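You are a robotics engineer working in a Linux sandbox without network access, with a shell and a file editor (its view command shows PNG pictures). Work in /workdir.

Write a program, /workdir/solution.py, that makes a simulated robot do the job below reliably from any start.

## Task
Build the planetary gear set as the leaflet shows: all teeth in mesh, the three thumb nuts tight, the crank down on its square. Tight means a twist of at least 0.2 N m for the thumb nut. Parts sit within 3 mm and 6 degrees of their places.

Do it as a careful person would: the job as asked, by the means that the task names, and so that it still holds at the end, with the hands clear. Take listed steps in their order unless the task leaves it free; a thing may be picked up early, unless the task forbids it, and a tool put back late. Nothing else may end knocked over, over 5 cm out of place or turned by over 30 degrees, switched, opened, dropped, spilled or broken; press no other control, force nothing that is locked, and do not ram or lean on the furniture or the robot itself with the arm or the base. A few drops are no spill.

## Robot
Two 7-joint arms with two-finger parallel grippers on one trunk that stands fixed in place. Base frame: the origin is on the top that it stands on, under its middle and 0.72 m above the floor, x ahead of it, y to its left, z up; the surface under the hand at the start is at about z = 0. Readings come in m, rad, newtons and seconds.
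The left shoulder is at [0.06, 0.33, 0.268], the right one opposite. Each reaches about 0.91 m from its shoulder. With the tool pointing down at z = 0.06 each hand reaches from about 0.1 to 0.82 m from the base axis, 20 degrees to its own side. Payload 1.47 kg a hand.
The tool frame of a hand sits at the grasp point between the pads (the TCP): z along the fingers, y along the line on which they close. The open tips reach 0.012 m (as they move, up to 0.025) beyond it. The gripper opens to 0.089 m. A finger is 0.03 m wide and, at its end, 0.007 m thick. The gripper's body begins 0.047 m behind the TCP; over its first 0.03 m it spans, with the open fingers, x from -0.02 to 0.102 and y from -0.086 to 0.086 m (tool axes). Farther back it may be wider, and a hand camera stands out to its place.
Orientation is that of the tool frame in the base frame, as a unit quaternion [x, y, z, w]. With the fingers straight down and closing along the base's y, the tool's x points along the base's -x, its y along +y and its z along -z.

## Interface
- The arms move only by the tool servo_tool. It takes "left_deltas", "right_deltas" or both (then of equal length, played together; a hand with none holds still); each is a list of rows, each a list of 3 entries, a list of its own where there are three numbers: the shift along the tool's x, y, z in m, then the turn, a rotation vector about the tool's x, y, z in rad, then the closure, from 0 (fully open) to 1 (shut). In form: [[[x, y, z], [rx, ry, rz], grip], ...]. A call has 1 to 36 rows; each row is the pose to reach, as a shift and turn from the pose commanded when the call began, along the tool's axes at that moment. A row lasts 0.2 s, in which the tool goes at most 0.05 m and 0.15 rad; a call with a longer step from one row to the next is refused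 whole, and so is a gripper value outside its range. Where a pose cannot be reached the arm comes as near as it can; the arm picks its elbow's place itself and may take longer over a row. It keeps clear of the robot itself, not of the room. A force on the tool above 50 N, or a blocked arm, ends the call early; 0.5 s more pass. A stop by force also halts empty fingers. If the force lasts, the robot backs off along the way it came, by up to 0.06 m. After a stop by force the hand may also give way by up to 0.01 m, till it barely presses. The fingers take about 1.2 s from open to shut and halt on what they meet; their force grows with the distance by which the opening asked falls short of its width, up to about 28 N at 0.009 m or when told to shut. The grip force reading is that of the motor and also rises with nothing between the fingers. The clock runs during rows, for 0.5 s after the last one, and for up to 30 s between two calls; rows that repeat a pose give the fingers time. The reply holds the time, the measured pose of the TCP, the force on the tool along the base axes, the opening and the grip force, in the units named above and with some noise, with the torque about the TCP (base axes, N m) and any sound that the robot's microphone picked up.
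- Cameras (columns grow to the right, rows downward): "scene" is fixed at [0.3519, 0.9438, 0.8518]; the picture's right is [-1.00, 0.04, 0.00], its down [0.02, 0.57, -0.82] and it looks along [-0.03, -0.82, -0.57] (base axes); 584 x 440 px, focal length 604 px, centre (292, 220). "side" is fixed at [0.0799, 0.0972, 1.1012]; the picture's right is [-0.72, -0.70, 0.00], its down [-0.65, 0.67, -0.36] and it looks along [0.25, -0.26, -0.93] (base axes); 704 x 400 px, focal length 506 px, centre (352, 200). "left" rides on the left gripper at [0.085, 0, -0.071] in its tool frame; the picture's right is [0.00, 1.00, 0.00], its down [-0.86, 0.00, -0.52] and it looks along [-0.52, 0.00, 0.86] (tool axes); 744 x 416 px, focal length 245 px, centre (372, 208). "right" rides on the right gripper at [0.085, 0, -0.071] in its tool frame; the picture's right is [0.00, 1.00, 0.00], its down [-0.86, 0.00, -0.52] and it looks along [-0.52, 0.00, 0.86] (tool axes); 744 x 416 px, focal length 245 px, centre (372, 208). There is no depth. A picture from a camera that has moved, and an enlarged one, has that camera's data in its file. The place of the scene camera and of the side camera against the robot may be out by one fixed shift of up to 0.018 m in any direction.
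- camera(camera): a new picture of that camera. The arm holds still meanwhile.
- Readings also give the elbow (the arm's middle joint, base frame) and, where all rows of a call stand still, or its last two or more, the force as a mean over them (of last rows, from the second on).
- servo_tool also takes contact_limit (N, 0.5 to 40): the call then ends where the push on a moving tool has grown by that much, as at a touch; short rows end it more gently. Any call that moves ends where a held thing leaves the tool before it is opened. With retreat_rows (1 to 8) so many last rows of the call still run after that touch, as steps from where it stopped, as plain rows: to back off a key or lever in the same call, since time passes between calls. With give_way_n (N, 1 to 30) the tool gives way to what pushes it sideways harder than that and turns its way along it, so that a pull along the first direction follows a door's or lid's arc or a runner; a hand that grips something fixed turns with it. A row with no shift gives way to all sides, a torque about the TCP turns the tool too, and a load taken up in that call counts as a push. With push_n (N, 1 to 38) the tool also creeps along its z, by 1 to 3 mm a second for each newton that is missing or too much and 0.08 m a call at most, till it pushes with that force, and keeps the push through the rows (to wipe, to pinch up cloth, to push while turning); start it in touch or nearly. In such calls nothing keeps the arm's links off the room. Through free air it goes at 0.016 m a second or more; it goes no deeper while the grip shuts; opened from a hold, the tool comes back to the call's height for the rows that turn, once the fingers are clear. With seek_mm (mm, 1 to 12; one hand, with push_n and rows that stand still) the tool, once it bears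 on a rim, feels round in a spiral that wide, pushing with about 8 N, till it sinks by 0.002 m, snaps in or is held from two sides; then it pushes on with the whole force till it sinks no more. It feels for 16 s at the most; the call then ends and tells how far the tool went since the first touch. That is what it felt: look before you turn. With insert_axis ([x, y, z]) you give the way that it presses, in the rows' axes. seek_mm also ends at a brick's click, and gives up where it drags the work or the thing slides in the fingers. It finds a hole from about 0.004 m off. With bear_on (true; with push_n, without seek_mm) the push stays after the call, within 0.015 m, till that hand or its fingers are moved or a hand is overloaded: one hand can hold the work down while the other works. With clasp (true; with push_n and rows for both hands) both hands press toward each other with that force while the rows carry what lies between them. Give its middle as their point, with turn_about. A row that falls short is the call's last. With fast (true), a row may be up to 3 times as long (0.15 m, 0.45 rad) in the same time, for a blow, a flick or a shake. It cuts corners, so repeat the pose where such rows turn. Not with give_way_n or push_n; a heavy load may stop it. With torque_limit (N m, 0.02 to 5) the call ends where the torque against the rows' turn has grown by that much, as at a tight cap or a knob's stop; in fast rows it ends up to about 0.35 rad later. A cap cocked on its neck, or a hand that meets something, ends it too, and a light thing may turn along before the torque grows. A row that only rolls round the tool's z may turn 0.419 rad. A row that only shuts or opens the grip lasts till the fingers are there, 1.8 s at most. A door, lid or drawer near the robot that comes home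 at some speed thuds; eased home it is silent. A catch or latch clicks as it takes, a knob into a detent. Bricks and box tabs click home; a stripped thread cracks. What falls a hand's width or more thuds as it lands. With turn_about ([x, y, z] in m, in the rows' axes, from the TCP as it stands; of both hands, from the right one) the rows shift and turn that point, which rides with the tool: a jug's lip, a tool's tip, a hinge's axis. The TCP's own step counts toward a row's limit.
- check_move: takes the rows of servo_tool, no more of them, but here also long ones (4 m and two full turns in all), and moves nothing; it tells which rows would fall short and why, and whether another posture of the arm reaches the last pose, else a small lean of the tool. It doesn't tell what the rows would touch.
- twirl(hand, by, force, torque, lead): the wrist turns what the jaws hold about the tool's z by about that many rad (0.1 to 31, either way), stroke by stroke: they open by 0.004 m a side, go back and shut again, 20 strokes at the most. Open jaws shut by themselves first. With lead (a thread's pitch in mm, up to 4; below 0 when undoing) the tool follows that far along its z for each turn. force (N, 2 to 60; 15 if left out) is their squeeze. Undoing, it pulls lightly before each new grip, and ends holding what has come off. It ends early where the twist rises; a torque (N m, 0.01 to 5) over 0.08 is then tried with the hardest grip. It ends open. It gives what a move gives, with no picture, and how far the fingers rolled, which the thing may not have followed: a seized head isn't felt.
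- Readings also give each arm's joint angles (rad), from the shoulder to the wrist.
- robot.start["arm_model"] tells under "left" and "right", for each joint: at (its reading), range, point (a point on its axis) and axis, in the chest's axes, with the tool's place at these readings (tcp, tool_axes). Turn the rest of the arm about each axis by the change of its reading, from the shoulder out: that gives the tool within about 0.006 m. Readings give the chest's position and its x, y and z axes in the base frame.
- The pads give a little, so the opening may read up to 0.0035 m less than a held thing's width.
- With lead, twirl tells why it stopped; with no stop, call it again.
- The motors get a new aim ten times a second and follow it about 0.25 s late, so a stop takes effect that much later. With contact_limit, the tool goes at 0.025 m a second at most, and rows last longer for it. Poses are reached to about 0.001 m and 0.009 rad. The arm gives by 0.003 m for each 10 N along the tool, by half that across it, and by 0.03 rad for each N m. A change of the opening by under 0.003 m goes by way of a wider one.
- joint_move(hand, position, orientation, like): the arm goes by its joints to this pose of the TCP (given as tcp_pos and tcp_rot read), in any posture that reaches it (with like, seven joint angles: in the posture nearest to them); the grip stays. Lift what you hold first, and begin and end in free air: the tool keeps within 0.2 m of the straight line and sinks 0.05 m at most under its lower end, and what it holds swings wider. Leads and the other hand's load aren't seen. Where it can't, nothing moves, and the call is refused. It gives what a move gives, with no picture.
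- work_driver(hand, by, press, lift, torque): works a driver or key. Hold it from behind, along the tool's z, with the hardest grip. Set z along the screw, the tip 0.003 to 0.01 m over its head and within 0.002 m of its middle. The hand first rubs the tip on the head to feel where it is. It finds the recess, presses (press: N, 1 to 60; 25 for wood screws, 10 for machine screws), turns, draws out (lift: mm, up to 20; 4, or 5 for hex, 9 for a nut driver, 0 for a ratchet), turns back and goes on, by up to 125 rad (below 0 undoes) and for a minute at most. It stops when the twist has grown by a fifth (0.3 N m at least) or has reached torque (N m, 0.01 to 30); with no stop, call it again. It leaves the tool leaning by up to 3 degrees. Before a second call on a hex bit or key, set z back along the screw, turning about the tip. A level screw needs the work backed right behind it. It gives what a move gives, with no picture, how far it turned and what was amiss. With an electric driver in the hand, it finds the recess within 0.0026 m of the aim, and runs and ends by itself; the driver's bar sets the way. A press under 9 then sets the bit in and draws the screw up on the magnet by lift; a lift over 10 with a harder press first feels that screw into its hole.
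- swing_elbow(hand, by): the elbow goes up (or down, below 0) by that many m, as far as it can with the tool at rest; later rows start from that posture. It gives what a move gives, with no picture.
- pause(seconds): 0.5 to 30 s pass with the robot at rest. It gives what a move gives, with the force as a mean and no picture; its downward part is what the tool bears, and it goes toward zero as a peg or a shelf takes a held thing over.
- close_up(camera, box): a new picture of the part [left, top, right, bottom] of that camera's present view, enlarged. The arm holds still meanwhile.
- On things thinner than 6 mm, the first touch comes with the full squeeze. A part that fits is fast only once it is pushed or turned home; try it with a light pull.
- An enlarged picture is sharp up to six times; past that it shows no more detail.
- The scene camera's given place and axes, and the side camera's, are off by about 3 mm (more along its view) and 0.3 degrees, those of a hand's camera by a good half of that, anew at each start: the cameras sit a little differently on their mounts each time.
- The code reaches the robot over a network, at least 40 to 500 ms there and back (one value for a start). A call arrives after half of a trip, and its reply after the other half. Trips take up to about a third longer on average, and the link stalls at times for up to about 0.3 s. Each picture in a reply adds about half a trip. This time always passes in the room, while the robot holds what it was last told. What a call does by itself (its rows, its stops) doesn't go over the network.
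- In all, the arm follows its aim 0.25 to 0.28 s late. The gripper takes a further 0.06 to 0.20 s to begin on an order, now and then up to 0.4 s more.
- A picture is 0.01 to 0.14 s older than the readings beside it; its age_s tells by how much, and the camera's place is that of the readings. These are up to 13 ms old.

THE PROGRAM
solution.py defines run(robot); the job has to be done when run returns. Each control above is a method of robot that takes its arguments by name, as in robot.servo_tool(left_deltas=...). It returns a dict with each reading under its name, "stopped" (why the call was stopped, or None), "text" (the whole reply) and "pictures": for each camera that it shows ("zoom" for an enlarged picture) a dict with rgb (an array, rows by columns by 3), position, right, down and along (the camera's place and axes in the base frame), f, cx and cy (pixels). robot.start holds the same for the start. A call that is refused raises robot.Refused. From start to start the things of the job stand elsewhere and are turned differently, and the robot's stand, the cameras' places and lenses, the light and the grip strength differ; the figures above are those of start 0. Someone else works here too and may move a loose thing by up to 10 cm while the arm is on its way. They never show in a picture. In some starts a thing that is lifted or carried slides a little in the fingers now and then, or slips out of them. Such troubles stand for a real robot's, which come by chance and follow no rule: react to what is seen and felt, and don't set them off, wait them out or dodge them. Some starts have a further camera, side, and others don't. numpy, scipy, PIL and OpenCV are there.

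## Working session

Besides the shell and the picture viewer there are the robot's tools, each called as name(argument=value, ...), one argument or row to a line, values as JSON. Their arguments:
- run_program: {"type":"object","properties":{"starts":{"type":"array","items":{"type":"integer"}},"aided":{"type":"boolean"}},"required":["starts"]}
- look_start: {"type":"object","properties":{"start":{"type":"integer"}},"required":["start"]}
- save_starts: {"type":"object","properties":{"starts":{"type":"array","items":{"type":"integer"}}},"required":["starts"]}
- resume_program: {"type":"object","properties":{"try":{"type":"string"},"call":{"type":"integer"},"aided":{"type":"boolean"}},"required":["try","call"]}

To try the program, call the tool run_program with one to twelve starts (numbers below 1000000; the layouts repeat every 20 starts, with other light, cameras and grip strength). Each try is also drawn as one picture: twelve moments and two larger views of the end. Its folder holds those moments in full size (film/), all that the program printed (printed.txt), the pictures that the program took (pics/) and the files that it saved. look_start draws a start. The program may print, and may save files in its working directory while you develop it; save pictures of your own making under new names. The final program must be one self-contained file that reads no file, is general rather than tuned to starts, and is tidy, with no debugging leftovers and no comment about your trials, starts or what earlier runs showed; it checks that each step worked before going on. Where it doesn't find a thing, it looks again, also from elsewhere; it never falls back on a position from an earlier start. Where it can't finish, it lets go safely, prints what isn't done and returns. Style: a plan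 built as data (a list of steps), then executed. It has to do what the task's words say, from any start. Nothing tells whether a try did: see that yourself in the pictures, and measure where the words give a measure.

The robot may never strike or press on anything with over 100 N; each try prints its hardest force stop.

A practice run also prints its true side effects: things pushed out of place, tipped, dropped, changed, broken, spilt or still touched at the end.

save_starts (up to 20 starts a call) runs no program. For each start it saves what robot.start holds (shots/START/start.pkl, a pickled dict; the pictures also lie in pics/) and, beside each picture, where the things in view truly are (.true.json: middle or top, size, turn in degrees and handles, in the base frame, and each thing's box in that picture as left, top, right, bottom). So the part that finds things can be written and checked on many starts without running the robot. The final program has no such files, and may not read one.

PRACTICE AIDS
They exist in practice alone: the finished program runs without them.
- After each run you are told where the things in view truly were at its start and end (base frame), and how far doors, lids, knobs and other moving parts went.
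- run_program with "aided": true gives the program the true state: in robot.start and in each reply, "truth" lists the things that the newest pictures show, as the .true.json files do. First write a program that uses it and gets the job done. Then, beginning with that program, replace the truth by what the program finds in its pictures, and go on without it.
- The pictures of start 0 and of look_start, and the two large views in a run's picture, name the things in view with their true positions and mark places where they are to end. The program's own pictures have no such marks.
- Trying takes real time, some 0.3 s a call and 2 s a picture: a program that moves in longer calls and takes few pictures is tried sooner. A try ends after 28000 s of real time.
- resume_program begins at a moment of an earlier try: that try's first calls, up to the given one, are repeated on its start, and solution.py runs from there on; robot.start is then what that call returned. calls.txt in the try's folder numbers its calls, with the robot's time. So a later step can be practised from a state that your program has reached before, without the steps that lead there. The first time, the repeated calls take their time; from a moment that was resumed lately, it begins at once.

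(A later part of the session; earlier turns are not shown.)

```bash
cd /workdir; cat src/i_arms.py src/j_pick.py
```

```text
# ---------------------------------------------------------------- getting about and looking

CRUISE, HIGH = 0.09, 0.35
LOOKOUTS = (
    [("right", 0.37, y, HIGH, -TAU / 4) for y in (-0.44, -0.18, 0.1)] + [("left", 0.37, y, HIGH, TAU / 4) for y in (0.25, -0.12)],
    [("right", x, y, 0.22, TAU / 2) for x, y in ((0.3, 0.12), (0.3, -0.1), (0.32, -0.33), (0.3, -0.55), (0.5, -0.45), (0.5, 0.05))],
)


class Arms:
    """Moves one hand at a time about the bench, and looks with it."""

    def __init__(self, robot):
        self.robot = robot
        self.hands = {name: Hand(robot, name) for name in ("left", "right")}
        self.bench = Bench(list(self.hands.values()))
        self.active = self.hands["right"]

    def way(self, hand, goal, then=(), height=CRUISE):
        """A clear route to the goal that the arm can follow, and the poses after it too; or None."""
        balls = hand.balls()
        sag = max(place[2, 3] - lowest(place, balls) for place in (hand.now, goal))
        needed = min(0.002, self.bench.room(hand, [hand.now, goal], balls) - MM)
        clear = (route for route in hand.routes(goal, height + sag) if self.bench.room(hand, route, balls) > needed)
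        return next((route for route in islice(clear, 4) if hand.can_follow([*route, *then])), None)

    def reach(self, hand, goal, then=(), height=CRUISE):
        """Goes to the goal if there is a way; returns whether there was."""
        route = self.way(hand, goal, then, height)
        if route:
            require(hand.follow(route))
        return bool(route)

    def travel(self, hand, goal, height=CRUISE):
        if not self.reach(hand, goal, height=height):
            raise Trouble("there is no clear way")

    def rise(self, hand):
        """Draws the hand up out of the work and brings it to an easy pose in front of its shoulder."""
        away = UP if hand.load else hand.now[:3, 2]
        if hand.now[2, 3] < 0.14:
            hand.go(shifted(hand.now, away * (0.15 - hand.now[2, 3]) / max(away[2], 0.7)), 0.01, contact_limit=20)
        goal = hand.from_polar(0.38, -0.3 * hand.side, 0.2 if hand.load else HIGH, np.pi)
        if not self.reach(hand, goal):
            hand.go(shifted(hand.now, UP * (HIGH - hand.now[2, 3])), contact_limit=20)
            require(hand.unwind(shifted(goal, UP * (HIGH - goal[2, 3]))))

    def park(self, hand):
        if not hand.parked:
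            if hand.now[2, 3] < HIGH - 0.05:
                self.rise(hand)
            self.travel(hand, hand.from_polar(0.47, 1.3 * hand.side, HIGH + 0.03, np.pi - hand.side), HIGH - 0.03)
            hand.parked = True

    def take_turn(self, hand):
        """Puts the other hand aside and brings this one in over the bench."""
        for other in self.hands.values():
            if other is not hand:
                self.park(other)
        self.active = hand
        if hand.parked:
            hand.parked = False
            self.travel(hand, hand.from_polar(0.36, -0.2 * hand.side, HIGH, np.pi), HIGH - 0.03)

    def employ(self, hand):
        self.take_turn(hand)
        if hand.plate is None:
            self.calibrate(hand)

    def look_out(self, lookouts):
        """Yields the hand and its picture for each of these places that can be reached."""
        for name, x, y, z, yaw in lookouts:
            hand = self.hands[name]
            self.take_turn(hand)
            if self.reach(hand, pose([x, y, z], yaw=yaw), height=z - 0.03):
                yield hand, hand.look()

    def survey(self):
        """Looks over the bench, then closer and from elsewhere, till the plate and all loose parts are found."""
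        bench, found = self.bench, []
        bench.views, bench.loose = [], []
        for lookouts in LOOKOUTS:
            looks = list(self.look_out(lookouts))
            bench.views += [view for _, view in looks]
            bench.leaflets = bench.leaflets or find_leaflets(bench.views)
            found += [thing for hand, view in looks for thing in bench.spot(hand, view, (PLATE, *PARTS))]
            if bench.plate is None:
                bench.plate = next((thing.place for thing in distinct(found) if thing.kind is PLATE and thing.merit > SURE), None)
            if bench.plate is not None:
                bench.take_stock(list(filter(bench.on_the_mat, found)))
                for kind in bench.lacking():
                    self.search(kind)
                if not bench.lacking():
                    break
        if bench.plate is None:
            raise Trouble("the plate was not found")

    def search(self, kind):
        """Has a closer look at the patches that may be such a part, lying on or against other things."""
        bench = self.bench
        for guess in distinct(bench.hunt(self.active, bench.views, kind), 0.06)[:3]:
            note("   guess", kind.name, six(guess.place), guess.merit)  #DEV
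            hand = min(self.hands.values(), key=lambda hand: abs(hand.polar(pose(guess.middle))[0] - 0.45) + 0.1 * hand.parked)
            self.employ(hand)
            if len(views := list(self.look_round(hand, guess.middle))) > 1:
                bench.locate(hand, views, kind)
            if kind not in bench.lacking():
                break

    def look_round(self, hand, point):
        """Pictures of what is around that point from three sides, the hand a little nearer the plate."""
        point = point * [1, 1, 0]
        over = point + np.clip(self.bench.plate[:3, 3] - point, -0.05, 0.05)
        bearing, roll = hand.polar(pose(over))[1], hand.polar(hand.now)[3]
        hand.aim_jaws(FULL_OPENING)
        for side in sorted((1.2, np.pi, TAU - 1.2), reverse=bool(roll > np.pi)):
            if self.reach(hand, pose([*over[:2], 0.16], yaw=bearing + side)):
                yield hand.look(point + PLATE.shape.vertices)

    def calibrate(self, hand):
        """Learns where this hand's camera sits and where it finds the plate."""
        plate = self.bench.plate
        views, others = list(self.look_round(hand, plate[:3, 3])), self.bench.bodies(hand, PLATE)

        def moved(values):
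            return nudged(plate, np.r_[values[6:8], 0, 0, 0, values[8]])

        fit = fit_edges(lambda values: [(view, nudged(view.stated, values[:6]), PLATE.shape, moved(values), others) for view in views],
                        [2 * MM] * 3 + [0.004] * 3 + [5 * MM] * 2 + [0.03], (12, 9, 6, 4, 2.5, 1.5, 1, 0.7))
        note("calibrate", hand.name, fit.values * 1000, fit.support, fit.count)  #DEV
        if fit.support < 0.4:
            self.bench.plate = self.bench.plate if self.bench.built else None
            raise Trouble("the plate could not be measured")
        hand.mount, hand.plate = fit.values[:6], moved(fit.values)
        self.bench.plate = hand.plate

    def check_plate(self, hand, view):
        """Measures the plate anew, as this hand finds it in its present posture."""
        others = self.bench.bodies(hand, PLATE) + ([(hand.load.kind.shape, hand.now @ hand.load.place)] if hand.load else [])
        place, fit = refit([view], PLATE.shape, hand.plate, others, sigma=[1.5 * MM] * 3 + [0, 0, 0.01])
        note("   plate", fit.values * 1000, fit.support, fit.count, six(place))  #DEV
        if fit.support > 0.4:
            hand.plate = place


# ---------------------------------------------------------------- picking up and setting down

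PINCH, RELEASE, LEAST_SLACK = 0.007, 0.013, 6
LEANS = (-0.6, -0.35, 0.35, 0.6, 0.75, 0.9, 1.05)


def pinch_point(width):
    """The point between the pads, in the hand's frame, that is brought to a part's grip."""
    return UP * (PINCH - tip_depth(width))


def overhang(lean):
    """How far the corners of the finger tips reach below the pinch point."""
    return PINCH * max(0.0, np.cos(lean)) + 0.009 * abs(np.sin(lean))


def backed(place, by):
    return place @ pose(UP * by)


def grasps(thing, grip, lean):
    """Poses of the hand that pinch the thing with about level jaws, leaning by that much about their line."""
    ground = thing.corners[:, 2].min()
    for frame in thing.place @ np.array(grip.frames):
        if (slope := abs(frame[2, 1])) < 0.16:
            skew = lean - np.arctan2(-frame[2, 0], frame[2, 2])
            pinch = frame @ pose(UP * overhang(skew), turn([0, skew, 0]))
            rise = max(0.0, ground + 2 * MM + overhang(lean) + slope * grip.wide / 2 - pinch[2, 3])
            if rise < 0.009:
                yield shifted(pinch, UP * rise) @ pose(-pinch_point(grip.shut))


def ways_to_grip(thing):
    """The grips and leans to try, the plainest first."""
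    grips = thing.kind.grips
    if thing.upright:
        yield grips[:1], (0.0,)
        yield grips[:1], LEANS
    yield grips, (0.0, *LEANS)
    yield [replace(grip, slack=LEAST_SLACK) for grip in grips], (0.0, *LEANS)


def nearest_grasp(thing, grip, wanted, lean):
    """The grasp on the thing that is much like the wanted one, or None."""
    def change(grasp):
        step = inverse(wanted) @ grasp
        return length(step[:3, 3]) + 0.05 * length(turn_vector(step[:3, :3]))

    return min((grasp for grasp in grasps(thing, grip, lean) if change(grasp) < 0.025), key=change, default=None)


def lays(load, grip):
    """Ways to put the load on the mat at the origin, the more upright the cheaper: (cost, pose of the hand)."""
    tilts, balls = np.radians([0, *(tilt for tilt, _ in load.kind.falls)]), hand_balls(grip.shut)
    found = []
    for lean in np.arange(-18, 23) * 0.05:
        hand = pose(rotation=turn([0, lean, 0]))
        held = Thing(load.kind, hand @ load.place)
        hand = shifted(hand, -np.r_[held.middle[:2], held.corners[:, 2].min()])
        rest = tilts[np.abs(tilts - tilt_of(held.place)).argmin()]
        fall = abs(rest - tilt_of(held.place))
        if fall < 0.3 and lowest(hand, balls) > MM:
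            found.append((4 * rest + 8 * fall + lean ** 2, hand))
    return sorted(found, key=lambda lay: lay[0])


class Handler(Arms):
    """Picks loose parts up and sets them down."""

    def __init__(self, robot):
        super().__init__(robot)
        self.tried = []

    def grasp_cost(self, hand, thing, grip, grasp):
        """How hard the grasp is for this arm, and how tight the room for its fingers; infinite if it can't be done."""
        shut, wide = hand_balls(grip.shut + 3 * MM), hand_balls(grip.wide)
        cost = hand.strain(grasp) + hand.strain(backed(grasp, 0.08))
        if cost == np.inf or lowest(grasp, shut) < 0:
            return np.inf
        if (thing.kind.shape.gap(apply(inverse(thing.place) @ grasp, shut[:, :3])) - shut[:, 3]).min() < -MM:
            return np.inf
        room = self.bench.room(hand, [backed(grasp, by) for by in (0, 0.015, 0.035, 0.06, 0.09)], wide, thing)
        repeats = sum(other is hand and np.allclose(grasp, place, atol=0.2) and apart(grasp, place) < 0.01 for other, place in self.tried)
        return cost + 2 * max(0.0, 1 - room / 0.015) + 0.7 * repeats if room > 0 else np.inf

    def choices(self, hand, thing, grips, leans):
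        """The grasps that this hand has room for, best first: (cost, grip, grasp)."""
        found = []
        for grip, lean in product(grips, leans):
            for grasp in grasps(thing, grip, lean):
                cost = self.grasp_cost(hand, thing, grip, grasp) + (3 if thing.upright else 1) * abs(lean)
                if cost < np.inf and not thing.upright:
                    cost += min((cost for cost, _ in lays(Thing(thing.kind, inverse(grasp) @ thing.place), grip)), default=np.inf)
                if cost < np.inf:
                    found.append((cost, grip, grasp))
        return sorted(found, key=lambda choice: choice[0])

    def approach(self, thing):
        """Brings a hand over the thing, if one can get there; returns the grasp that it is to take."""
        for grips, leans in ways_to_grip(thing):
            offers = [(hand, choices) for hand in self.hands.values() if (choices := self.choices(hand, thing, grips, leans))]
            for hand, choices in sorted(offers, key=lambda offer: offer[1][0][0] + 0.7 * offer[0].parked):
                self.employ(hand)
                for _, hand.grip, grasp in choices[:40]:
                    hover = backed(grasp, max(0.06, CRUISE + 0.015 - grasp[2, 3]) / max(0.8, grasp[2, 2]))
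                    hand.aim_jaws(hand.grip.wide if any(leans) else FULL_OPENING)
                    if self.reach(hand, hover, line(hover, grasp)):
                        note("   approach", hand.name, six(grasp), _, hand.grip.width, hand.grip.slack, [k for k, g in enumerate(thing.kind.grips) if g.frames is hand.grip.frames])  #DEV
                        self.tried.append((hand, grasp))
                        return grasp
        return None

    def sight(self, hand, thing):
        """Finds the thing anew from above: where it was, or else where it has been moved to."""
        view, others = hand.look(), self.bench.bodies(hand, thing)
        seen = [new for new in self.bench.spot(hand, view, [thing.kind], self.bench.disturbed)
                if self.bench.on_the_mat(new) and not any(new.near(old) for old in self.bench.loose if old is not thing)]
        place, fit = best_fit(refit([view], thing.kind.shape, start.place, others, (5, 3, 2, 1.2, 0.8))
                              for start in (thing, *seen) if start.near(thing, 0.03))
        note("   seen", six(place), fit.support, [(six(new.place)[[0, 1, 3, 4]].round(), round(new.merit, 2)) for new in seen])  #DEV
        moved = [new for new in seen if new.merit > SURE and new.near(thing, 0.2)]
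        if fit.support < 0.45 and not moved:
            raise Trouble(f"the {thing.kind.name} is no longer there")
        thing.place = place if fit.support >= 0.45 else moved[0].place

    def close_in(self, hand, thing, grasp):
        """Lowers the open jaws round the thing, looking on the way; returns the grasp, or None if it has moved."""
        lean = hand.polar(grasp)[5]
        self.sight(hand, thing)
        if (grasp := nearest_grasp(thing, hand.grip, grasp, lean)) is None:
            return None
        hand.set_jaws(hand.grip.wide)
        require(hand.go(backed(grasp, 0.03), 5 * MM, contact_limit=5))
        place, fit = refit([hand.look(thing.corners)], thing.kind.shape, thing.place, self.bench.bodies(hand, thing), (4, 2.5, 1.5, 1, 0.6))
        note("   close", six(place), fit.values * 1000, fit.support, fit.count)  #DEV
        if fit.support < 0.4:
            return None
        thing.place = place
        if (grasp := nearest_grasp(thing, hand.grip, grasp, lean)) is not None:
            require(hand.go(grasp, 4 * MM, contact_limit=5))
            hand.settle(grasp, pinch_point(hand.grip.shut), 0.6 * MM)
        return grasp

    def pick(self, thing):
        """Lifts the thing with one of the hands; returns whether any could get at it."""
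        self.bench.mirages.append(thing)
        for _ in range(4):
            if (grasp := self.approach(thing)) is None:
                return False
            if (grasp := self.close_in(self.active, thing, grasp)) is not None:
                break
        else:
            raise Trouble(f"the {thing.kind.name} can't be made out")
        hand = self.active
        hand.set_jaws(0)
        note("   gripped", six(inverse(grasp) @ hand.now), hand.opening * 1000, hand.reading("force"), hand.reading("grip_force"))  #DEV
        if not hand.holds():
            raise Trouble(f"the jaws missed the {thing.kind.name}")
        hand.load = Thing(thing.kind, inverse(hand.now) @ thing.place)
        hand.load.place[1, 3] = (inverse(grasp) @ thing.place)[1, 3]
        self.bench.loose.remove(thing)
        self.bench.mirages.remove(thing)
        lifts = backed(hand.now, 0.04), shifted(hand.now, UP * 0.04)
        require(hand.go(max(lifts, key=lambda lift: self.bench.room(hand, line(hand.now, lift, 0.015), hand.balls())), 0.015))
        return True

    def measure(self, hand):
        """Finds how the load sits in the hand; it may have slid between the pads."""
        load, now = hand.load, hand.now
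        if not hand.holds():
            raise Trouble(f"the {load.kind.name} has slipped out")
        view = hand.look(apply(now, load.corners))

        def trial(x, z, pitch):
            return refit([view], load.kind.shape, now @ load.place, (), (3, 2, 1.2, 0.8, 0.5, 0.4),
                         [4 * MM, 0.7 * MM, 4 * MM, 0.03, 0.15, 0.06], backed(now, pinch_point(hand.opening)[2]), [x, 0, z, 0, pitch, 0])

        place, fit = trial(0, 0, 0)
        if fit.support < 0.66:
            note("   in hand?", fit.values[:3] * 1000, np.degrees(fit.values[3:]), fit.support, fit.count)  #DEV
            place, fit = best_fit(trial(*start) for start in product((0, -5 * MM, 5 * MM), (0, -5 * MM, 5 * MM), (0, -0.15, 0.15)))
        note("   in hand", fit.values[:3] * 1000, np.degrees(fit.values[3:]), fit.support, fit.count)  #DEV
        if fit.support > 0.4:
            load.place = inverse(now) @ place

    def let_go(self, hand):
        """Opens the jaws a little and draws them back."""
        hand.set_jaws(hand.grip.shut + RELEASE)
        hand.load = None
        require(hand.go(backed(hand.now, 0.04), 0.015))

    def landings(self, hand):
        """Poses of the hand with its load on a free spot, best first. A lying part is to point toward the arm."""
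        load, balls, found = hand.load, hand_balls(hand.opening + RELEASE), []
        spots = [place for berth in (0.045, 0.02) for place in islice(self.bench.free_spots(hand, load.kind.shape.radius + berth), 0, 15, 5)]
        for (rank, place), (cost, lay), k in product(enumerate(spots), lays(load, hand.grip)[:4], range(12)):
            goal = pose(place, yaw=k * TAU / 12) @ lay
            outward = (goal @ load.place)[:3, 2] @ heading(hand.polar(goal)[1])
            cost += 2 * hand.strain(goal) + 0.2 * rank + outward + 0.1 * abs(hand.polar(goal)[3] - hand.polar(hand.now)[3])
            if cost < np.inf and self.bench.room(hand, [goal, backed(goal, 0.04)], balls) > 0.003:
                found.append((cost, goal))
        return [goal for _, goal in sorted(found, key=lambda landing: landing[0])]

    def set_down(self, hand):
        """Puts the load on the mat, as upright as it can."""
        self.measure(hand)
        for goal in self.landings(hand)[:30]:
            hover = shifted(goal, UP * 0.07)
            if self.reach(hand, hover, line(hover, goal)):
                break
        else:
            raise Trouble(f"there is no room to set the {hand.load.kind.name} down")
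        hand.go(shifted(goal, -UP * 6 * MM), 3 * MM, contact_limit=3)
        place = hand.now @ hand.load.place
        note("   set down", six(place), six(hand.now), (hand.now[2, 3] - goal[2, 3]) * 1000, hand.opening * 1000)  #DEV
        if not hand.holds() or hand.now[2, 3] - goal[2, 3] > 0.012:
            raise Trouble(f"the {hand.load.kind.name} did not come down on the mat")
        thing = Thing(hand.load.kind, place, 1.0)
        rest = min((rest for rests in thing.kind.rests(True) for rest in rests),
                   key=lambda rest: length(rest[:3, 2] - place[:3, 2]) + 0.01 * length(rest[:3, 0] - place[:3, 0]))
        thing.place = shifted(rest, (thing.middle - Thing(thing.kind, rest).middle) * [1, 1, 0])
        self.bench.loose.append(thing)
        self.let_go(hand)
```

```bash
cd /workdir; cat src/k_build.py; cat dev/inject.py; cat dev/lg.sh; cat /tmp/scen.py
```

```text
# ---------------------------------------------------------------- the work

TRIES = 7
TORQUE, LEAD = 0.32, 0.9
SEATED = (1 * MM, 1 * MM, 3 * MM, 0, 0, 0.15)


class Builder(Handler):
    """Carries out the steps of the plan and checks each."""

    def seats(self, hand, step):
        """Poses of the hand with its load in the step's place, best first."""
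        yaw, period = step.turned(self.bench.built, step.at)
        balls, found = hand_balls(hand.grip.wide), []
        for angle in np.arange(yaw, yaw + TAU - 0.01, period or TAU / 24):
            goal = hand.plate @ step.place(angle) @ inverse(hand.load.place)
            cost = hand.strain(goal) + 0.1 * abs(hand.polar(goal)[3] - hand.polar(hand.now)[3])
            if cost < np.inf and (room := self.bench.room(hand, [goal], balls)) > -3 * MM:
                found.append((cost + 4 * max(0.0, 1 - room / 0.008), goal))
        return [goal for _, goal in sorted(found, key=lambda choice: choice[0])]

    def load_on_plate(self, hand):
        return inverse(hand.plate) @ hand.now @ hand.load.place

    def seat_of(self, hand, step):
        """The pose of the hand that has its load in the step's place with the least turning."""
        yaw, period = step.turned(self.bench.built, step.at)
        present = yaw_of(self.load_on_plate(hand))
        return hand.plate @ step.place(present + (wrap(yaw - present, period) if period else 0)) @ inverse(hand.load.place)

    def press(self, hand, step, goal, force):
        """Lowers the load till it meets something; returns whether that is its seat."""
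        hand.go(shifted(goal, -UP * 3 * MM), 2 * MM, contact_limit=force)
        note("   down", (self.load_on_plate(hand)[:3, 3] - step.place()[:3, 3]) * 1000, hand.reading("force"), hand.reading("wrist_torque"), hand.opening * 1000)  #DEV
        if not hand.holds():
            raise Trouble(f"the {step.kind.name} has slipped out")
        return self.load_on_plate(hand)[2, 3] - step.seat * MM < 1.5 * MM

    def work_in(self, hand):
        """Bears down lightly while the load goes round in small circles and rocks about its axis."""
        part, places = hand.now @ hand.load.place, []
        rock = min(0.1, 3 * MM / hand.load.kind.shape.radius)
        for k in range(1, 33):
            size = min(k / 24, (32 - k) / 8)
            sway = pose(heading(k * TAU / 8) * size * 1.6 * MM, yaw=size * rock * np.sin(k * TAU / 5.3))
            places.append(part @ sway @ inverse(hand.load.place))
        hand.servo(hand.rows_to(places), push_n=5)
        note("   worked", hand.reply["stopped"], six(self.load_on_plate(hand)))  #DEV

    def insert(self, hand, step):
        """Measures load and plate, lines them up and lowers the load; returns whether it went home."""
        self.measure(hand)
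        self.check_plate(hand, hand.look())
        goal = self.seat_of(hand, step)
        if tilt_of(goal) > 0.5 or self.bench.room(hand, [goal], hand_balls(hand.opening)) < -4 * MM:
            raise Trouble(f"the {step.kind.name} has slid too far in the fingers")
        ready = shifted(goal, UP * (step.entry - step.seat + 4) * MM)
        require(hand.go(shifted(ready, UP * max(hand.now[2, 3] - ready[2, 3], 3 * MM))))
        if hand.go(ready, 5 * MM, contact_limit=6):
            return False
        hand.settle(ready, hand.load.place[:3, 3], 0.35 * MM)
        if self.press(hand, step, goal, 6):
            return True
        self.work_in(hand)
        return self.press(hand, step, goal, 10)

    def fetch(self, kind):
        """Returns a hand that holds such a part fit for building in.

        A part that lies over or in a corner is first set right on a free spot; so is a neighbour that is in the way.
        """
        def effort(thing):
            return min(3, self.active.strain(pose(thing.middle, yaw=np.pi))) - thing.merit + 5 * self.bench.on_the_mat(thing)

        for _ in range(6):
            wanted = min((thing for thing in self.bench.loose if thing.kind is kind), key=effort, default=None)
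            if wanted is None:
                raise Trouble(f"no {kind.name} was found")
            crowd = sorted((thing for thing in self.bench.loose if thing is not wanted), key=wanted.gap_to)
            if not any(self.pick(thing) for thing in (wanted, *crowd) if thing is wanted or wanted.gap_to(thing) < 0.04):
                raise Trouble(f"no hand can get at the {kind.name}")
            hand = self.active
            if hand.grip is kind.grips[0] and tilt_of(hand.load.place) < 0.4:
                return hand
            self.set_down(hand)
        raise Trouble(f"the {kind.name} can't be set upright")

    def fit(self, step):
        hand = self.fetch(step.kind)
        for goal in self.seats(hand, step)[:8]:
            hover = shifted(goal, UP * (CRUISE - step.seat * MM))
            if self.reach(hand, hover, line(hover, goal)):
                break
        else:
            raise Trouble("the hand can't get to the place")
        for _ in range(3):
            if self.insert(hand, step):
                break
            require(hand.go(shifted(hand.now, UP * (CRUISE - self.load_on_plate(hand)[2, 3])), 0.008))
        else:
            raise Trouble(f"the {step.kind.name} does not go on")
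        yaw = yaw_of(self.load_on_plate(hand))
        self.let_go(hand)
        if not self.inspect(hand, step, [yaw]):
            raise Trouble(f"the {step.kind.name} is not in its place")

    def tighten(self, step):
        hand, grip = self.active, NUT.grips[0]
        nut = next(thing for thing in self.bench.built if thing.kind is NUT and apart(thing.place, step.place()) < 0.01)

        def grasp(yaw):
            return next(grasps(Thing(NUT, pose((hand.plate @ nut.place)[:3, 3], yaw=yaw)), grip, 0))

        goal = grasp(hand.polar(hand.plate @ nut.place)[1] + np.pi)
        hand.aim_jaws(grip.shut + RELEASE)
        self.travel(hand, backed(goal, 0.04))
        require(hand.go(goal, 4 * MM, contact_limit=5))
        for _ in range(5):
            hand.settle(grasp(yaw_of(hand.now)), pinch_point(grip.shut), 0.6 * MM)
            stopped = hand.call(self.robot.twirl, hand=hand.name, by=31, lead=LEAD, torque=TORQUE)
            hand.aim_jaws(hand.opening)
            nut.place[2, 3] = max(step.seat * MM, nut.place[2, 3] - hand.reply["fingers rolled"] / TAU * LEAD * MM)
            note("   twirl", stopped, hand.reply["fingers rolled"], six(inverse(grasp(yaw_of(hand.now))) @ hand.now), hand.opening * 1000)  #DEV
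            if stopped:
                break
        require(hand.go(backed(hand.now, 0.04), 0.015))
        if "torque asked" not in (stopped or "") or not self.inspect(hand, step, [0.0], nut):
            raise Trouble("the thumb nut did not come tight on its seat")

    def views_of_work(self, hand):
        """A picture from where the hand is, then, as long as more are wanted, from other sides."""
        hand.aim_jaws(FULL_OPENING)
        if tilt_of(hand.now) < 0.1 and apart(hand.now, hand.plate) < 0.1 and hand.now[2, 3] < 0.16:
            require(hand.go(shifted(hand.now, UP * (0.15 - hand.now[2, 3]))))
            yield hand.look(apply(hand.plate, PLATE.shape.vertices))
        yield from self.look_round(hand, hand.plate[:3, 3])

    def inspect(self, hand, step, yaws, known=None):
        """Returns whether the step's part stands in its place; if so, notes it and how all toothed parts are turned."""
        bench = self.bench
        for view in self.views_of_work(hand):
            self.check_plate(hand, view)
            place, fit = best_fit(refit([view], step.kind.shape, hand.plate @ step.place(yaw), bench.bodies(hand, known),
                                        (2.5, 1.5, 1, 0.7), SEATED) for yaw in yaws)
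            note("   inspect", step.kind.name, fit.values * 1000, fit.support, fit.count)  #DEV
            if fit.support > 0.4 and length(fit.values[:3]) < 2.8 * MM:
                bench.built = [thing for thing in bench.built if thing is not known]
                bench.built.append(Thing(step.kind, step.place(yaw_of(inverse(hand.plate) @ place))))
                break
        else:
            return False
        for thing in bench.built[:-1]:
            if thing.kind in (SUN, PLANET, RING):
                place, fit = refit([view], thing.kind.shape, hand.plate @ thing.place, bench.bodies(hand, thing), (2.5, 1.5, 1, 0.7))
                note("     built", thing.kind.name, six(inverse(hand.plate) @ place), fit.values * 1000, fit.support, fit.count)  #DEV
                if fit.support > 0.35:
                    thing.place = pose(thing.place[:3, 3], yaw=yaw_of(inverse(hand.plate) @ place))
        return True

    def free_hand(self):
        """Gets the working hand clear and empty; returns whether it had a part to set down."""
        hand = self.active
        holding = hand.load is not None and hand.holds()
        if not holding:
            hand.load = None
            hand.set_jaws(min(FULL_OPENING, max(hand.opening + 0.006, 0.03)))
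        self.rise(hand)
        if holding:
            self.set_down(hand)
        return holding

    def recover(self, step):
        """Clears up after a trouble and looks for what is lost; returns whether the step's part is in its place after all."""
        hand, self.bench.disturbed = self.active, True
        at_work = hand.plate is not None and apart(hand.now, hand.plate) < 0.13
        if self.free_hand() or step.action != "fit":
            return False
        if at_work and self.inspect(hand, step, [yaw_of(rest) for rest in next(step.kind.rests(False))]):
            return True
        self.survey()
        return False

    def carry_out(self, step):
        note("STEP", step.name, self.active.reply["clock"])  #DEV
        self.tried = []
        for attempt in range(TRIES):
            try:
                if attempt and self.recover(step):
                    return
                if self.bench.plate is None:
                    self.survey()
                return getattr(self, step.action)(step)
            except Trouble as trouble:
                note("TROUBLE", trouble, self.active.reply["clock"], six(self.active.now), self.active.opening * 1000)  #DEV
                print(f"{step.name}: {trouble}")
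        raise Trouble(f"{TRIES} tries have failed")

    def withdraw(self):
        """Leaves the hands empty and clear of the work."""
        for _ in range(3):
            with suppress(Trouble):
                if not self.free_hand():
                    return


def run(robot):
    builder, todo = Builder(robot), list(PLAN)
    try:
        while todo:
            builder.carry_out(todo[0])
            todo.pop(0)
        print("The gear set is built.")
    except Trouble as trouble:
        print(f"Stopped: {trouble}. Not done: {', '.join(step.name for step in todo)}.")
    builder.withdraw()


# ---- practice harness: deliberate drops
class Dropper(Builder):
    def __init__(self, robot, drops):
        super().__init__(robot)
        self.drops = drops
        self.dice = np.random.default_rng(int(robot.start["pictures"]["scene"]["rgb"].sum()) + SALT)

    def seats(self, hand, step):
        mode = self.drops.pop(step.name, None)
        if mode:
            d = self.dice
            for _ in range(40):
                if mode == "plate":
                    xy = hand.plate[:2, 3] + d.normal(0, 0.04, 2)
                elif mode == "edge":
                    a = d.choice([1, 2, 3]) * TAU / 4
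                    xy = hand.plate[:2, 3] + heading(a)[:2] * d.uniform(0.08, 0.115) + heading(a + TAU / 4)[:2] * d.uniform(-0.08, 0.08)
                elif mode == "thing" and self.bench.loose:
                    xy = self.bench.loose[d.integers(len(self.bench.loose))].middle[:2] + d.normal(0, 0.015, 2)
                else:
                    xy = np.array([d.uniform(0.22, 0.4), hand.plate[1, 3] + d.uniform(-0.3, 0.3)])
                if xy[0] < 0.2: continue
                lean = d.choice([0, 0.5]) if mode in ("plate", "edge") and step.kind is BUSH else 0.6 if mode == "mat" else 0.0
                rot = turn(UP * (hand.polar(pose([*xy, 0]))[1] + np.pi + d.uniform(-1, 1))) @ turn([0, lean, 0])
                goal = pose(rotation=rot)
                held = Thing(step.kind, goal @ hand.load.place)
                goal = shifted(goal, np.r_[xy - held.middle[:2], CRUISE + 0.005 - held.corners[:, 2].min()])
                if hand.strain(goal) < 1 and self.reach(hand, goal):
                    hand.set_jaws(hand.grip.shut + 0.02)
                    hand.call(self.robot.pause, seconds=1.5)
                    note("DROPPED", mode, step.kind.name, xy * 1000, lean)
                    hand.set_jaws(0)
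                    raise Trouble("dropped")
        return super().seats(hand, step)

    def survey(self):
        try:
            super().survey()
        finally:
            t = self.active.robot.camera(camera=self.active.name).get("truth") if self.bench.disturbed else None
            for x in (t or {}).get("things", []) if isinstance(t, dict) else t or []:
                if (x.get("tilt") or 0) > 3 or x["foot_top_z"][0] > 0.002:
                    if not any(length(np.array(x["centre"][:2]) - (self.bench.plate @ b.place)[:2, 3]) < 0.004 and x.get("tilt", 0) < 3 for b in self.bench.built):
                        note("   TRUTH", x["name"], np.array(x["centre"]) * 1000, x.get("tilt"), x.get("yaw"))


def run(robot):
    seed = int(robot.start["pictures"]["scene"]["rgb"].sum()) + SALT
    drops, last = scenario(np.random.default_rng(seed))
    note("SCENARIO", drops)
    builder, todo = Dropper(robot, {PLAN[k].name: mode for k, mode in drops.items()}), list(PLAN[:last])
    try:
        while todo:
            builder.carry_out(todo[0])
            todo.pop(0)
        print("The gear set is built.")
    except Trouble as trouble:
        print(f"Stopped: {trouble}. Not done: {', '.join(step.name for step in todo)}.")
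    builder.withdraw()
#!/bin/bash
# usage: lg.sh run_dir [width]
grep -vE "^       [+-] |^TROUBLE stopped" /workdir/runs/$1/log.txt | sed -E 's/stopped in row ([0-9]+) \((\w+) hand\): /r\1 /; s/; the commanded[^[]*/ /; s/ +/ /g; s/np.float64|array//g; s/\[ /[/g; s/ \]/]/g' | cut -c1-${2:-150}
SALT = 1
def scenario(d):
    return dict(zip(range(4), d.permutation(["mat", "plate", "plate", "edge"]).tolist())), 4
```

```bash
cd /workdir; cat src/d_view.py src/e_find.py; ls runs | tail; ls runs/016*; cat dev/ed.py
```

```text
# ---------------------------------------------------------------- pictures and model fitting

class View:
    """A picture with its camera. The mount is the camera's small offset from its stated place."""

    def __init__(self, picture, mount=None, blocks=()):
        self.rgb = picture["rgb"]
        self.f, self.centre = picture["f"], np.array([picture["cx"], picture["cy"]]) - 0.5
        axes = np.array([picture["right"], picture["down"], picture["along"]], float).T
        self.stated = pose(picture["position"], Rotation.from_matrix(axes).as_matrix())
        self.mount = np.zeros(6) if mount is None else mount
        self.blocks = list(blocks)
        self.masks, self._tones = None, {}

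    @property
    def frame(self):
        return nudged(self.stated, self.mount)

    def behind(self, blocks):
        """The same picture without what these (shape, pose) pairs cover."""
        view = copy(self)
        view.blocks, view.masks = [*self.blocks, *blocks], None
        return view

    def project(self, points, frame=None):
        local = apply(inverse(self.frame if frame is None else frame), points)
        depth = np.maximum(local[..., 2], 1e-3)
        return self.centre + self.f * local[..., :2] / depth[..., None], depth

    def lift(self, pixels, z):
        """Where the rays through these pixels meet the level z."""
        frame = self.frame
        pixels = np.asarray(pixels, float)
        rays = np.concatenate([(pixels - self.centre) / self.f, np.ones(pixels.shape[:-1] + (1,))], -1)
        rays = rays @ frame[:3, :3].T
        return frame[:3, 3] + rays * ((z - frame[2, 3]) / np.minimum(rays[..., 2], -1e-3))[..., None]

    def inside(self, pixels, border=0):
        height, width = self.rgb.shape[:2]
        return (pixels >= border).all(-1) & (pixels[..., 0] < width - 1 - border) & (pixels[..., 1] < height - 1 - border)

    def blocked(self, points, others=(), margin=1.0 * MM):
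        """Which points lie behind the fingers or behind the other (shape, pose) pairs."""
        hidden = np.zeros(len(points), bool)
        for shape, place in [*self.blocks, *others]:
            back = inverse(place)
            hidden |= shape.hides(apply(back, points), apply(back, self.frame[:3, 3]), margin)
        return hidden

    def tones(self, blur):
        """Log brightness and two log colour ratios, weighted so that shadows count for little."""
        blur = round(blur * 2) / 2
        if blur not in self._tones:
            smooth = cv2.GaussianBlur(self.rgb.astype(np.float32), (0, 0), blur)
            r, g, b = np.moveaxis(np.sqrt(smooth + 8.0), -1, 0)
            self._tones[blur] = np.dstack([(r + g + b) / 3, 1.6 * (r - g), 1.2 * (b - g)]) / 10
        return self._tones[blur]


def sample(image, pixels):
    pixels = pixels.astype(np.float32)
    return cv2.remap(image, pixels[..., 0], pixels[..., 1], cv2.INTER_LINEAR, borderMode=cv2.BORDER_REPLICATE)


def visible_edges(view, shape, place, others=()):
    """The shape's edge samples that the view shows: points and tangents in the shape's frame."""
    eye = apply(inverse(place), view.frame[:3, 3])
    points, tangents = shape.edges(eye)
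    keep = view.inside(view.project(apply(place, points))[0], 2)
    sight = (eye - points) / np.linalg.norm(eye - points, axis=1, keepdims=True)
    keep &= np.abs((sight * tangents).sum(1)) < 0.97
    points, tangents = points[keep], tangents[keep]
    keep = ~shape.hides(points, eye, -0.12 * MM) & ~view.blocked(apply(place, points), others)
    return points[keep], tangents[keep]


def edge_profiles(view, points, tangents, reach, steps=10):
    """Contrast across the expected edges, up to reach to both sides. Points are in the base frame."""
    pixels, depth = view.project(points)
    along = view.project(points + 0.2 * MM * tangents)[0] - pixels
    along /= np.linalg.norm(along, axis=1, keepdims=True) + 1e-12
    normals = np.c_[-along[:, 1], along[:, 0]]
    pitch = np.maximum(reach * view.f / depth / steps, 0.35)
    gap = max(1.0, float(np.median(pitch)))
    image = view.tones(max(0.8, 0.7 * gap))
    grid = pixels[:, None] + (pitch[:, None] * np.arange(-steps, steps + 1))[..., None] * normals[:, None]
    change = sum(sample(image, grid + gap * (normals + k * along)[:, None])
                 - sample(image, grid + gap * (k * along - normals)[:, None]) for k in (-1.2, 0, 1.2)) / 3
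    return pixels, normals, depth, pitch, np.linalg.norm(change, axis=-1) * view.inside(grid, 1)


def match_edges(view, points, tangents, reach):
    """For each expected edge point the likeliest edge in the picture: pixel, normal, m a pixel, weight."""
    pixels, normals, depth, pitch, contrast = edge_profiles(view, points, tangents, reach)
    steps = contrast.shape[1] // 2
    middle = contrast[:, 1:-1]
    peaks = (middle >= contrast[:, :-2]) & (middle > contrast[:, 2:])
    merit = peaks * middle / (middle + 0.25) * np.exp(-0.5 * (np.arange(1 - steps, steps) / (0.7 * steps)) ** 2)
    best, each = merit.argmax(1) + 1, np.arange(len(points))
    before, top, after = (contrast[each, best + k] for k in (-1, 0, 1))
    offset = best - steps + np.clip(0.5 * (before - after) / np.minimum(before - 2 * top + after, -1e-9), -0.5, 0.5)
    weight = (merit.max(1) > 0) * np.clip((top - 0.02) / 0.12, 0, 1)
    return pixels + (offset * pitch)[:, None] * normals, normals, depth / view.f, weight


@dataclass
class Fit:
    """Fitted values, the share of the expected edges that were found there, and how many were in view."""
    values: np.ndarray
    support: float
    count: int
    spread: np.ndarray


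def fit_edges(scene, sigma, reaches, start=None):
    """Fits parameters so that model edges lie on picture edges.

    scene(values) lists (view, camera frame, shape, pose, other bodies); sigma is each value's prior spread.
    """
    sigma = np.array(sigma, float)
    values = np.zeros(len(sigma)) if start is None else np.array(start, float)
    support, count, spread = 0.0, 0, sigma
    for reach in np.array(reaches) * MM:
        matches = []
        for view, frame, shape, place, others in scene(values):
            points, tangents = visible_edges(view, shape, place, others)
            seen = inverse(frame) @ place
            found = match_edges(view, apply(view.frame @ seen, points), tangents @ (view.frame @ seen)[:3, :3].T,
                                reach) if len(points) else None
            matches.append((points, found))
        count = sum(len(points) for points, _ in matches)
        if count < 12:
            return Fit(values, 0.0, count, sigma)

        def misses(trial):
            return np.concatenate([((view.project(apply(place, points), frame)[0] - found[0]) * found[1]).sum(1) * found[2]
                                   for (view, frame, _, place, _), (points, found) in zip(scene(trial), matches) if found])

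        weight = np.concatenate([found[3] for _, found in matches if found])
        grain = np.concatenate([found[2] for _, found in matches if found])
        noise = np.maximum(0.22 * reach, 0.4 * grain)
        miss = misses(values)
        slope = np.stack([(misses(values + 1e-3 * step) - miss) / 1e-3 for step in np.diag(sigma)], 1)
        step = np.zeros(len(sigma))
        for _ in range(5):
            trust = weight / (1 + ((miss + slope @ step) / noise) ** 2) ** 1.5 / (3 * noise) ** 2
            normal = slope.T @ (slope * trust[:, None]) + np.eye(len(sigma))
            step = -np.linalg.solve(normal, slope.T @ (trust * miss) + values / sigma)
        values = values + step * sigma
        spread = np.sqrt(np.diag(np.linalg.inv(normal))) * sigma
        close = np.abs(miss + slope @ step) < np.maximum(0.4 * MM, 0.9 * grain)
        support = float(np.mean(close * np.minimum(1, 3 * weight)))
    return Fit(values, support, count, spread)


# ---------------------------------------------------------------- finding things on the mat

BENCH = np.array([[-0.02, -0.72], [0.8, 0.62]])
RESTING = (5 * MM, 5 * MM, 0, 0, 0, 0.15)
ADRIFT = (5 * MM, 5 * MM, 5 * MM, 0.2, 0.2, 0.2)


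def on_bench(points):
    return ((points[..., :2] > BENCH[0]) & (points[..., :2] < BENCH[1])).all(-1)


def silhouette(view, shape, place, window=None):
    """The pixels that the shape covers, in the whole picture or in a window (left, top, right, bottom) of it."""
    left, top, right, bottom = (0, 0, *view.rgb.shape[1::-1]) if window is None else window
    mask = np.zeros((bottom - top, right - left), np.uint8)
    pixels = np.clip(view.project(apply(place, shape.vertices))[0] - (left, top), -2000, 2000)
    for some in np.split(np.round(pixels * 16).astype(np.int32), np.cumsum([len(c) for c in shape.corners])[:-1]):
        cv2.fillConvexPoly(mask, cv2.convexHull(some), 1, cv2.LINE_8, 4)
    return mask > 0


def colour_masks(view):
    """Sorts the pixels by how they differ from the green mat around them."""
    if view.masks is None:
        r, g, b = np.moveaxis(np.log(cv2.GaussianBlur(view.rgb.astype(np.float32), (0, 0), 0.8) + 6), -1, 0)
        tint = np.dstack([r - g, b - g, g])
        seen = np.ones(g.shape, bool)
        for shape, place in view.blocks:
            seen &= ~silhouette(view, shape, place)
        mat = seen & on_bench(view.lift(np.dstack(np.indices(g.shape)[::-1]), 0)) & (g > np.percentile(g, 90) - 1.1)
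        mat &= (np.abs(r - b) < 0.2) & (g - 0.6 * r - 0.4 * b > 0.07)
        usual = np.median(tint[mat], axis=0) if mat.any() else np.median(tint, axis=(0, 1))
        change = tint - usual
        for _ in range(3):
            mat = seen & (np.linalg.norm(change[..., :2], axis=-1) < 0.05) & (np.abs(change[..., 2]) < 0.8)
            known = cv2.resize(np.dstack([tint - usual, np.ones_like(g)]) * mat[..., None], None, fx=0.125, fy=0.125,
                               interpolation=cv2.INTER_AREA)
            known = cv2.resize(cv2.GaussianBlur(known, (0, 0), 2.5), g.shape[::-1])
            change = tint - usual - known[..., :3] / (known[..., 3:] + 0.02)
        red, blue, light = np.moveaxis(change, -1, 0)
        other = seen & (np.hypot(np.hypot(red, blue), 0.08 * light) > 0.08)
        masks = {"red": (red > 0.45) & (blue > -0.2), "blue": blue - red > 0.22, "yellow": (blue < -0.14) & (red > 0.08)}
        grey = ~(masks["red"] | masks["blue"] | masks["yellow"])
        masks.update(pale=grey & (light > 0.05), dark=grey & (light < 0.1), other=other)
        view.masks = {name: mask & other for name, mask in masks.items()} | {"mat": seen & ~other, "seen": seen}
    return view.masks


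def blobs(view, colour):
    """Patches that are mostly of that colour: (window, mask in the window)."""
    masks = colour_masks(view)
    for mask in (masks["other"], masks[colour]):
        _, labels, stats, _ = cv2.connectedComponentsWithStats(mask.astype(np.uint8), connectivity=4)
        for label in np.flatnonzero(stats[1:, 4] > 30) + 1:
            x, y, width, height, area = stats[label]
            room = 4 + max(width, height) // 3
            window = max(x - room, 0), max(y - room, 0), min(x + width + room, mask.shape[1]), min(y + height + room, mask.shape[0])
            cut = np.s_[window[1]:window[3], window[0]:window[2]]
            patch = labels[cut] == label
            if (patch & masks[colour][cut]).sum() > 0.35 * area:
                yield window, patch


def overlay_blob(view, shape, rest, window, patch):
    """Slides the resting shape over the mat till it covers the patch; returns the overlap and the pose."""
    middle, target = apply(rest, shape.middle), cv2.GaussianBlur(patch.astype(np.float32), (0, 0), 1.5)
    pixel = np.argwhere(patch).mean(0)[::-1] + window[:2]
    for last in (False, False, True):
        place = shifted(rest, view.lift(pixel, middle[2]) - middle)
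        cover = silhouette(view, shape, place, window)
        if not on_bench(place[:3, 3]) or not 0.4 < cover.sum() / patch.sum() < 2.5:
            return 0.0, place
        if not last:
            match = cv2.filter2D(target, -1, cover.astype(np.float32), borderType=cv2.BORDER_CONSTANT)
            pixel += cv2.minMaxLoc(match)[3] - np.array(patch.shape[::-1]) // 2
    return (cover & patch).sum() / (cover | patch).sum(), place


def refit(views, shape, place, others=(), reaches=(3, 2, 1.2, 0.8), sigma=RESTING, pivot=None, start=np.zeros(6)):
    """Fits a thing's pose to the edges in the views.

    It shifts and turns along the pivot's axes (those of the base, at its middle) wherever sigma isn't zero.
    """
    free, sigma = np.flatnonzero(sigma), np.array(sigma)
    pivot = pose(apply(place, shape.middle)) if pivot is None else pivot

    def moved(values):
        return nudged(pivot, values @ np.eye(6)[free]) @ inverse(pivot) @ place

    fit = fit_edges(lambda values: [(view, view.frame, shape, moved(values), others) for view in views],
                    sigma[free], reaches, np.array(start)[free])
    return moved(fit.values), fit


def best_fit(trials):
    return max(trials, key=lambda trial: trial[1].support)


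@dataclass(eq=False)
class Thing:
    kind: Kind
    place: np.ndarray
    merit: float = 0.0

    @property
    def middle(self):
        return apply(self.place, self.kind.shape.middle)

    @property
    def corners(self):
        return apply(self.place, self.kind.shape.vertices)

    @property
    def upright(self):
        return tilt_of(self.place) < 0.1

    def near(self, other, reach=0.018):
        return length((self.middle - other.middle)[:2]) < reach

    def gap_to(self, other):
        return self.kind.shape.gap(apply(inverse(self.place), other.corners)).min()


def spot(view, kinds, fallen=False):
    """The things of these kinds that the view shows; with fallen, also those that lie over."""
    found = []
    for kind in kinds:
        for window, patch in blobs(view, kind.colour):
            for rests in kind.rests(fallen):
                if not any(overlay_blob(view, kind.shape, rest, window, patch)[0] for rest in rests[:12:6]):
                    continue
                tried = sorted((overlay_blob(view, kind.shape, rest, window, patch) for rest in rests), key=lambda trial: -trial[0])
                for overlap, place in tried[:4]:
                    if overlap > max(0.5, tried[0][0] - 0.06):
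                        place, fit = refit([view], kind.shape, place, reaches=(*(10, 6)[:2 * (kind is PLATE)], 3, 2, 1.2, 0.8))
                        found.append(Thing(kind, place, overlap * fit.support * (1 if tilt_of(place) < 0.1 else 0.93)))
    return distinct(found)


def distinct(things, reach=0.018):
    """Of things that claim the same spot, only the best."""
    kept = []
    for thing in sorted(things, key=lambda thing: -thing.merit):
        if not any(thing.near(other, reach) for other in kept):
            kept.append(thing)
    return kept


def clues(view, colour, known):
    """For each pixel: 1 where the colour shows unexplained, -1 where a thing of that colour can't be, else 0."""
    masks = colour_masks(view)
    covered, explained = np.zeros((2, *masks["seen"].shape), bool)
    for thing in known:
        outline = cv2.dilate(silhouette(view, thing.kind.shape, thing.place).astype(np.uint8), np.ones((5, 5))) > 0
        explained[outline] = thing.kind.colour == colour
        covered |= outline & (thing.kind is not PLATE)
    return (masks["seen"] * np.where(masks[colour], ~explained, covered - 1.0)).astype(np.float32)


def hunt(views, kind, known, count=4000):
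    """Poses, at any height and tilt, in which such a part would fill the unexplained patches of its colour; best first.

    Random guesses are scored in all views at once; the best of each place and attitude is kept and varied again.
    """
    dice, shape, maps = np.random.default_rng(0), kind.shape, [clues(view, kind.colour, known) for view in views]
    body = shape.filling - shape.middle
    halo = (shape.radius + 4 * MM) * np.array([heading(k * TAU / 16) for k in range(16)])

    def score(middles, turns):
        points = middles[:, None] + body @ turns.as_matrix().transpose(0, 2, 1)
        total = -1.0 * (points[..., 2].min(1) < -2 * MM)
        for view, clue in zip(views, maps):
            within, around = (sample(clue, pixels) * view.inside(pixels) for pixels, _ in map(view.project, (points, middles[:, None] + halo)))
            total += within.mean(1) - np.maximum(around, 0).mean(1)
        return total

    seeds = [view.lift(np.argwhere(clue > 0)[:, ::-1], dice.uniform(0, 0.09, (clue > 0).sum())) for view, clue in zip(views, maps)]
    seeds = np.vstack([some[on_bench(some)] for some in seeds])
    if not len(seeds):
        return []
    turns = Rotation.from_rotvec(dice.normal(size=(count, 3)) * dice.choice([0.2, 1.3], (count, 1)))
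    turns = turns * Rotation.from_rotvec(dice.uniform(0, TAU, (count, 1)) * UP)
    middles = dice.choice(seeds, count) - turns.apply(dice.choice(body, count))
    for step in np.geomspace(12 * MM, 1 * MM, 12):
        scores = score(middles, turns)
        order = np.argsort(-scores)
        niches = np.round(np.c_[middles[:, :2] / max(0.025, shape.radius), 1.3 * turns.apply(UP)])[order]
        best = order[np.sort(np.unique(niches, axis=0, return_index=True)[1])][:200]
        found = [(middles[k], turns[k], scores[k]) for k in best]
        parents = np.r_[best, best[(len(best) * dice.random(count) ** 3).astype(int)]]
        change = dice.normal(0, step, (len(parents), 6)) * dice.random((len(parents), 1)) * (np.arange(len(parents)) >= len(best))[:, None]
        middles, turns = middles[parents] + change[:, :3], Rotation.from_rotvec(change[:, 3:] * 1.5 / shape.radius) * turns[parents]
    return [Thing(kind, pose(middle, rotation.as_matrix()) @ pose(-shape.middle), merit) for middle, rotation, merit in found if merit > 0.5]


def find_leaflets(views):
    """Searches the bench for pale leaning boards with the mat before and beside their foot."""
    across = np.linspace(-0.2, 0.2, 11)
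    board = np.array([(0.149 * up, y, 0.265 * up) for up in (0.04, 0.3) for y in across])
    ground = np.array([(-0.01, y, 0) for y in across] + [(x, side * y, 0) for x in (0.01, 0.03) for side in (-1, 1) for y in (0.22, 0.235)])
    spots = np.array([(x, y, 0) for x in np.arange(0.3, BENCH[1, 0], 0.008) for y in np.arange(-0.6, 0.85, 0.008)])
    score = np.ones(len(spots))
    for points, colour in ((board, "pale"), (ground, "mat")):
        hits, looks = np.zeros((2, len(spots), len(points)))
        for view in views:
            pixels, masks = view.project(spots[:, None] + points)[0], colour_masks(view)
            seen = view.inside(pixels) * sample(masks["seen"].astype(np.float32), pixels)
            looks += seen
            hits += seen * sample(masks[colour].astype(np.float32), pixels)
        score *= (hits / (looks + 0.2)).mean(1)
    boards = []
    while score.max() > 0.25:
        best = spots[score.argmax()]
        boards.append(refit(views, LEAFLET, pose(best), reaches=(14, 9, 5, 3))[0])
        score[np.abs(spots[:, 1] - best[1]) < 0.42] = 0
    return boards


015_start108
015_start109
015_start111
015_start113
015_start116
015_start118
016_start0
016_start3
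016_start5
016_start8
runs/016_start0:
calls.txt
film
film.png
log.txt
pics
printed.txt
solution.py

runs/016_start3:
calls.txt
film
film.png
log.txt
pics
printed.txt
solution.py

runs/016_start5:
calls.txt
film
film.png
log.txt
pics
printed.txt
solution.py

runs/016_start8:
calls.txt
film
film.png
log.txt
pics
printed.txt
solution.py
def sub(f,a,b):
    f='/workdir/src/'+f; s=open(f).read(); assert s.count(a)==1,(f,a,s.count(a))
    open(f,'w').write(s.replace(a,b))
def between(f,a,b,new):
    f='/workdir/src/'+f; s=open(f).read(); assert s.count(a)==1,(f,a,s.count(a))
    i=s.index(a); j=s.index(b,i) if b else len(s)
    open(f,'w').write(s[:i]+new+s[j:])
```

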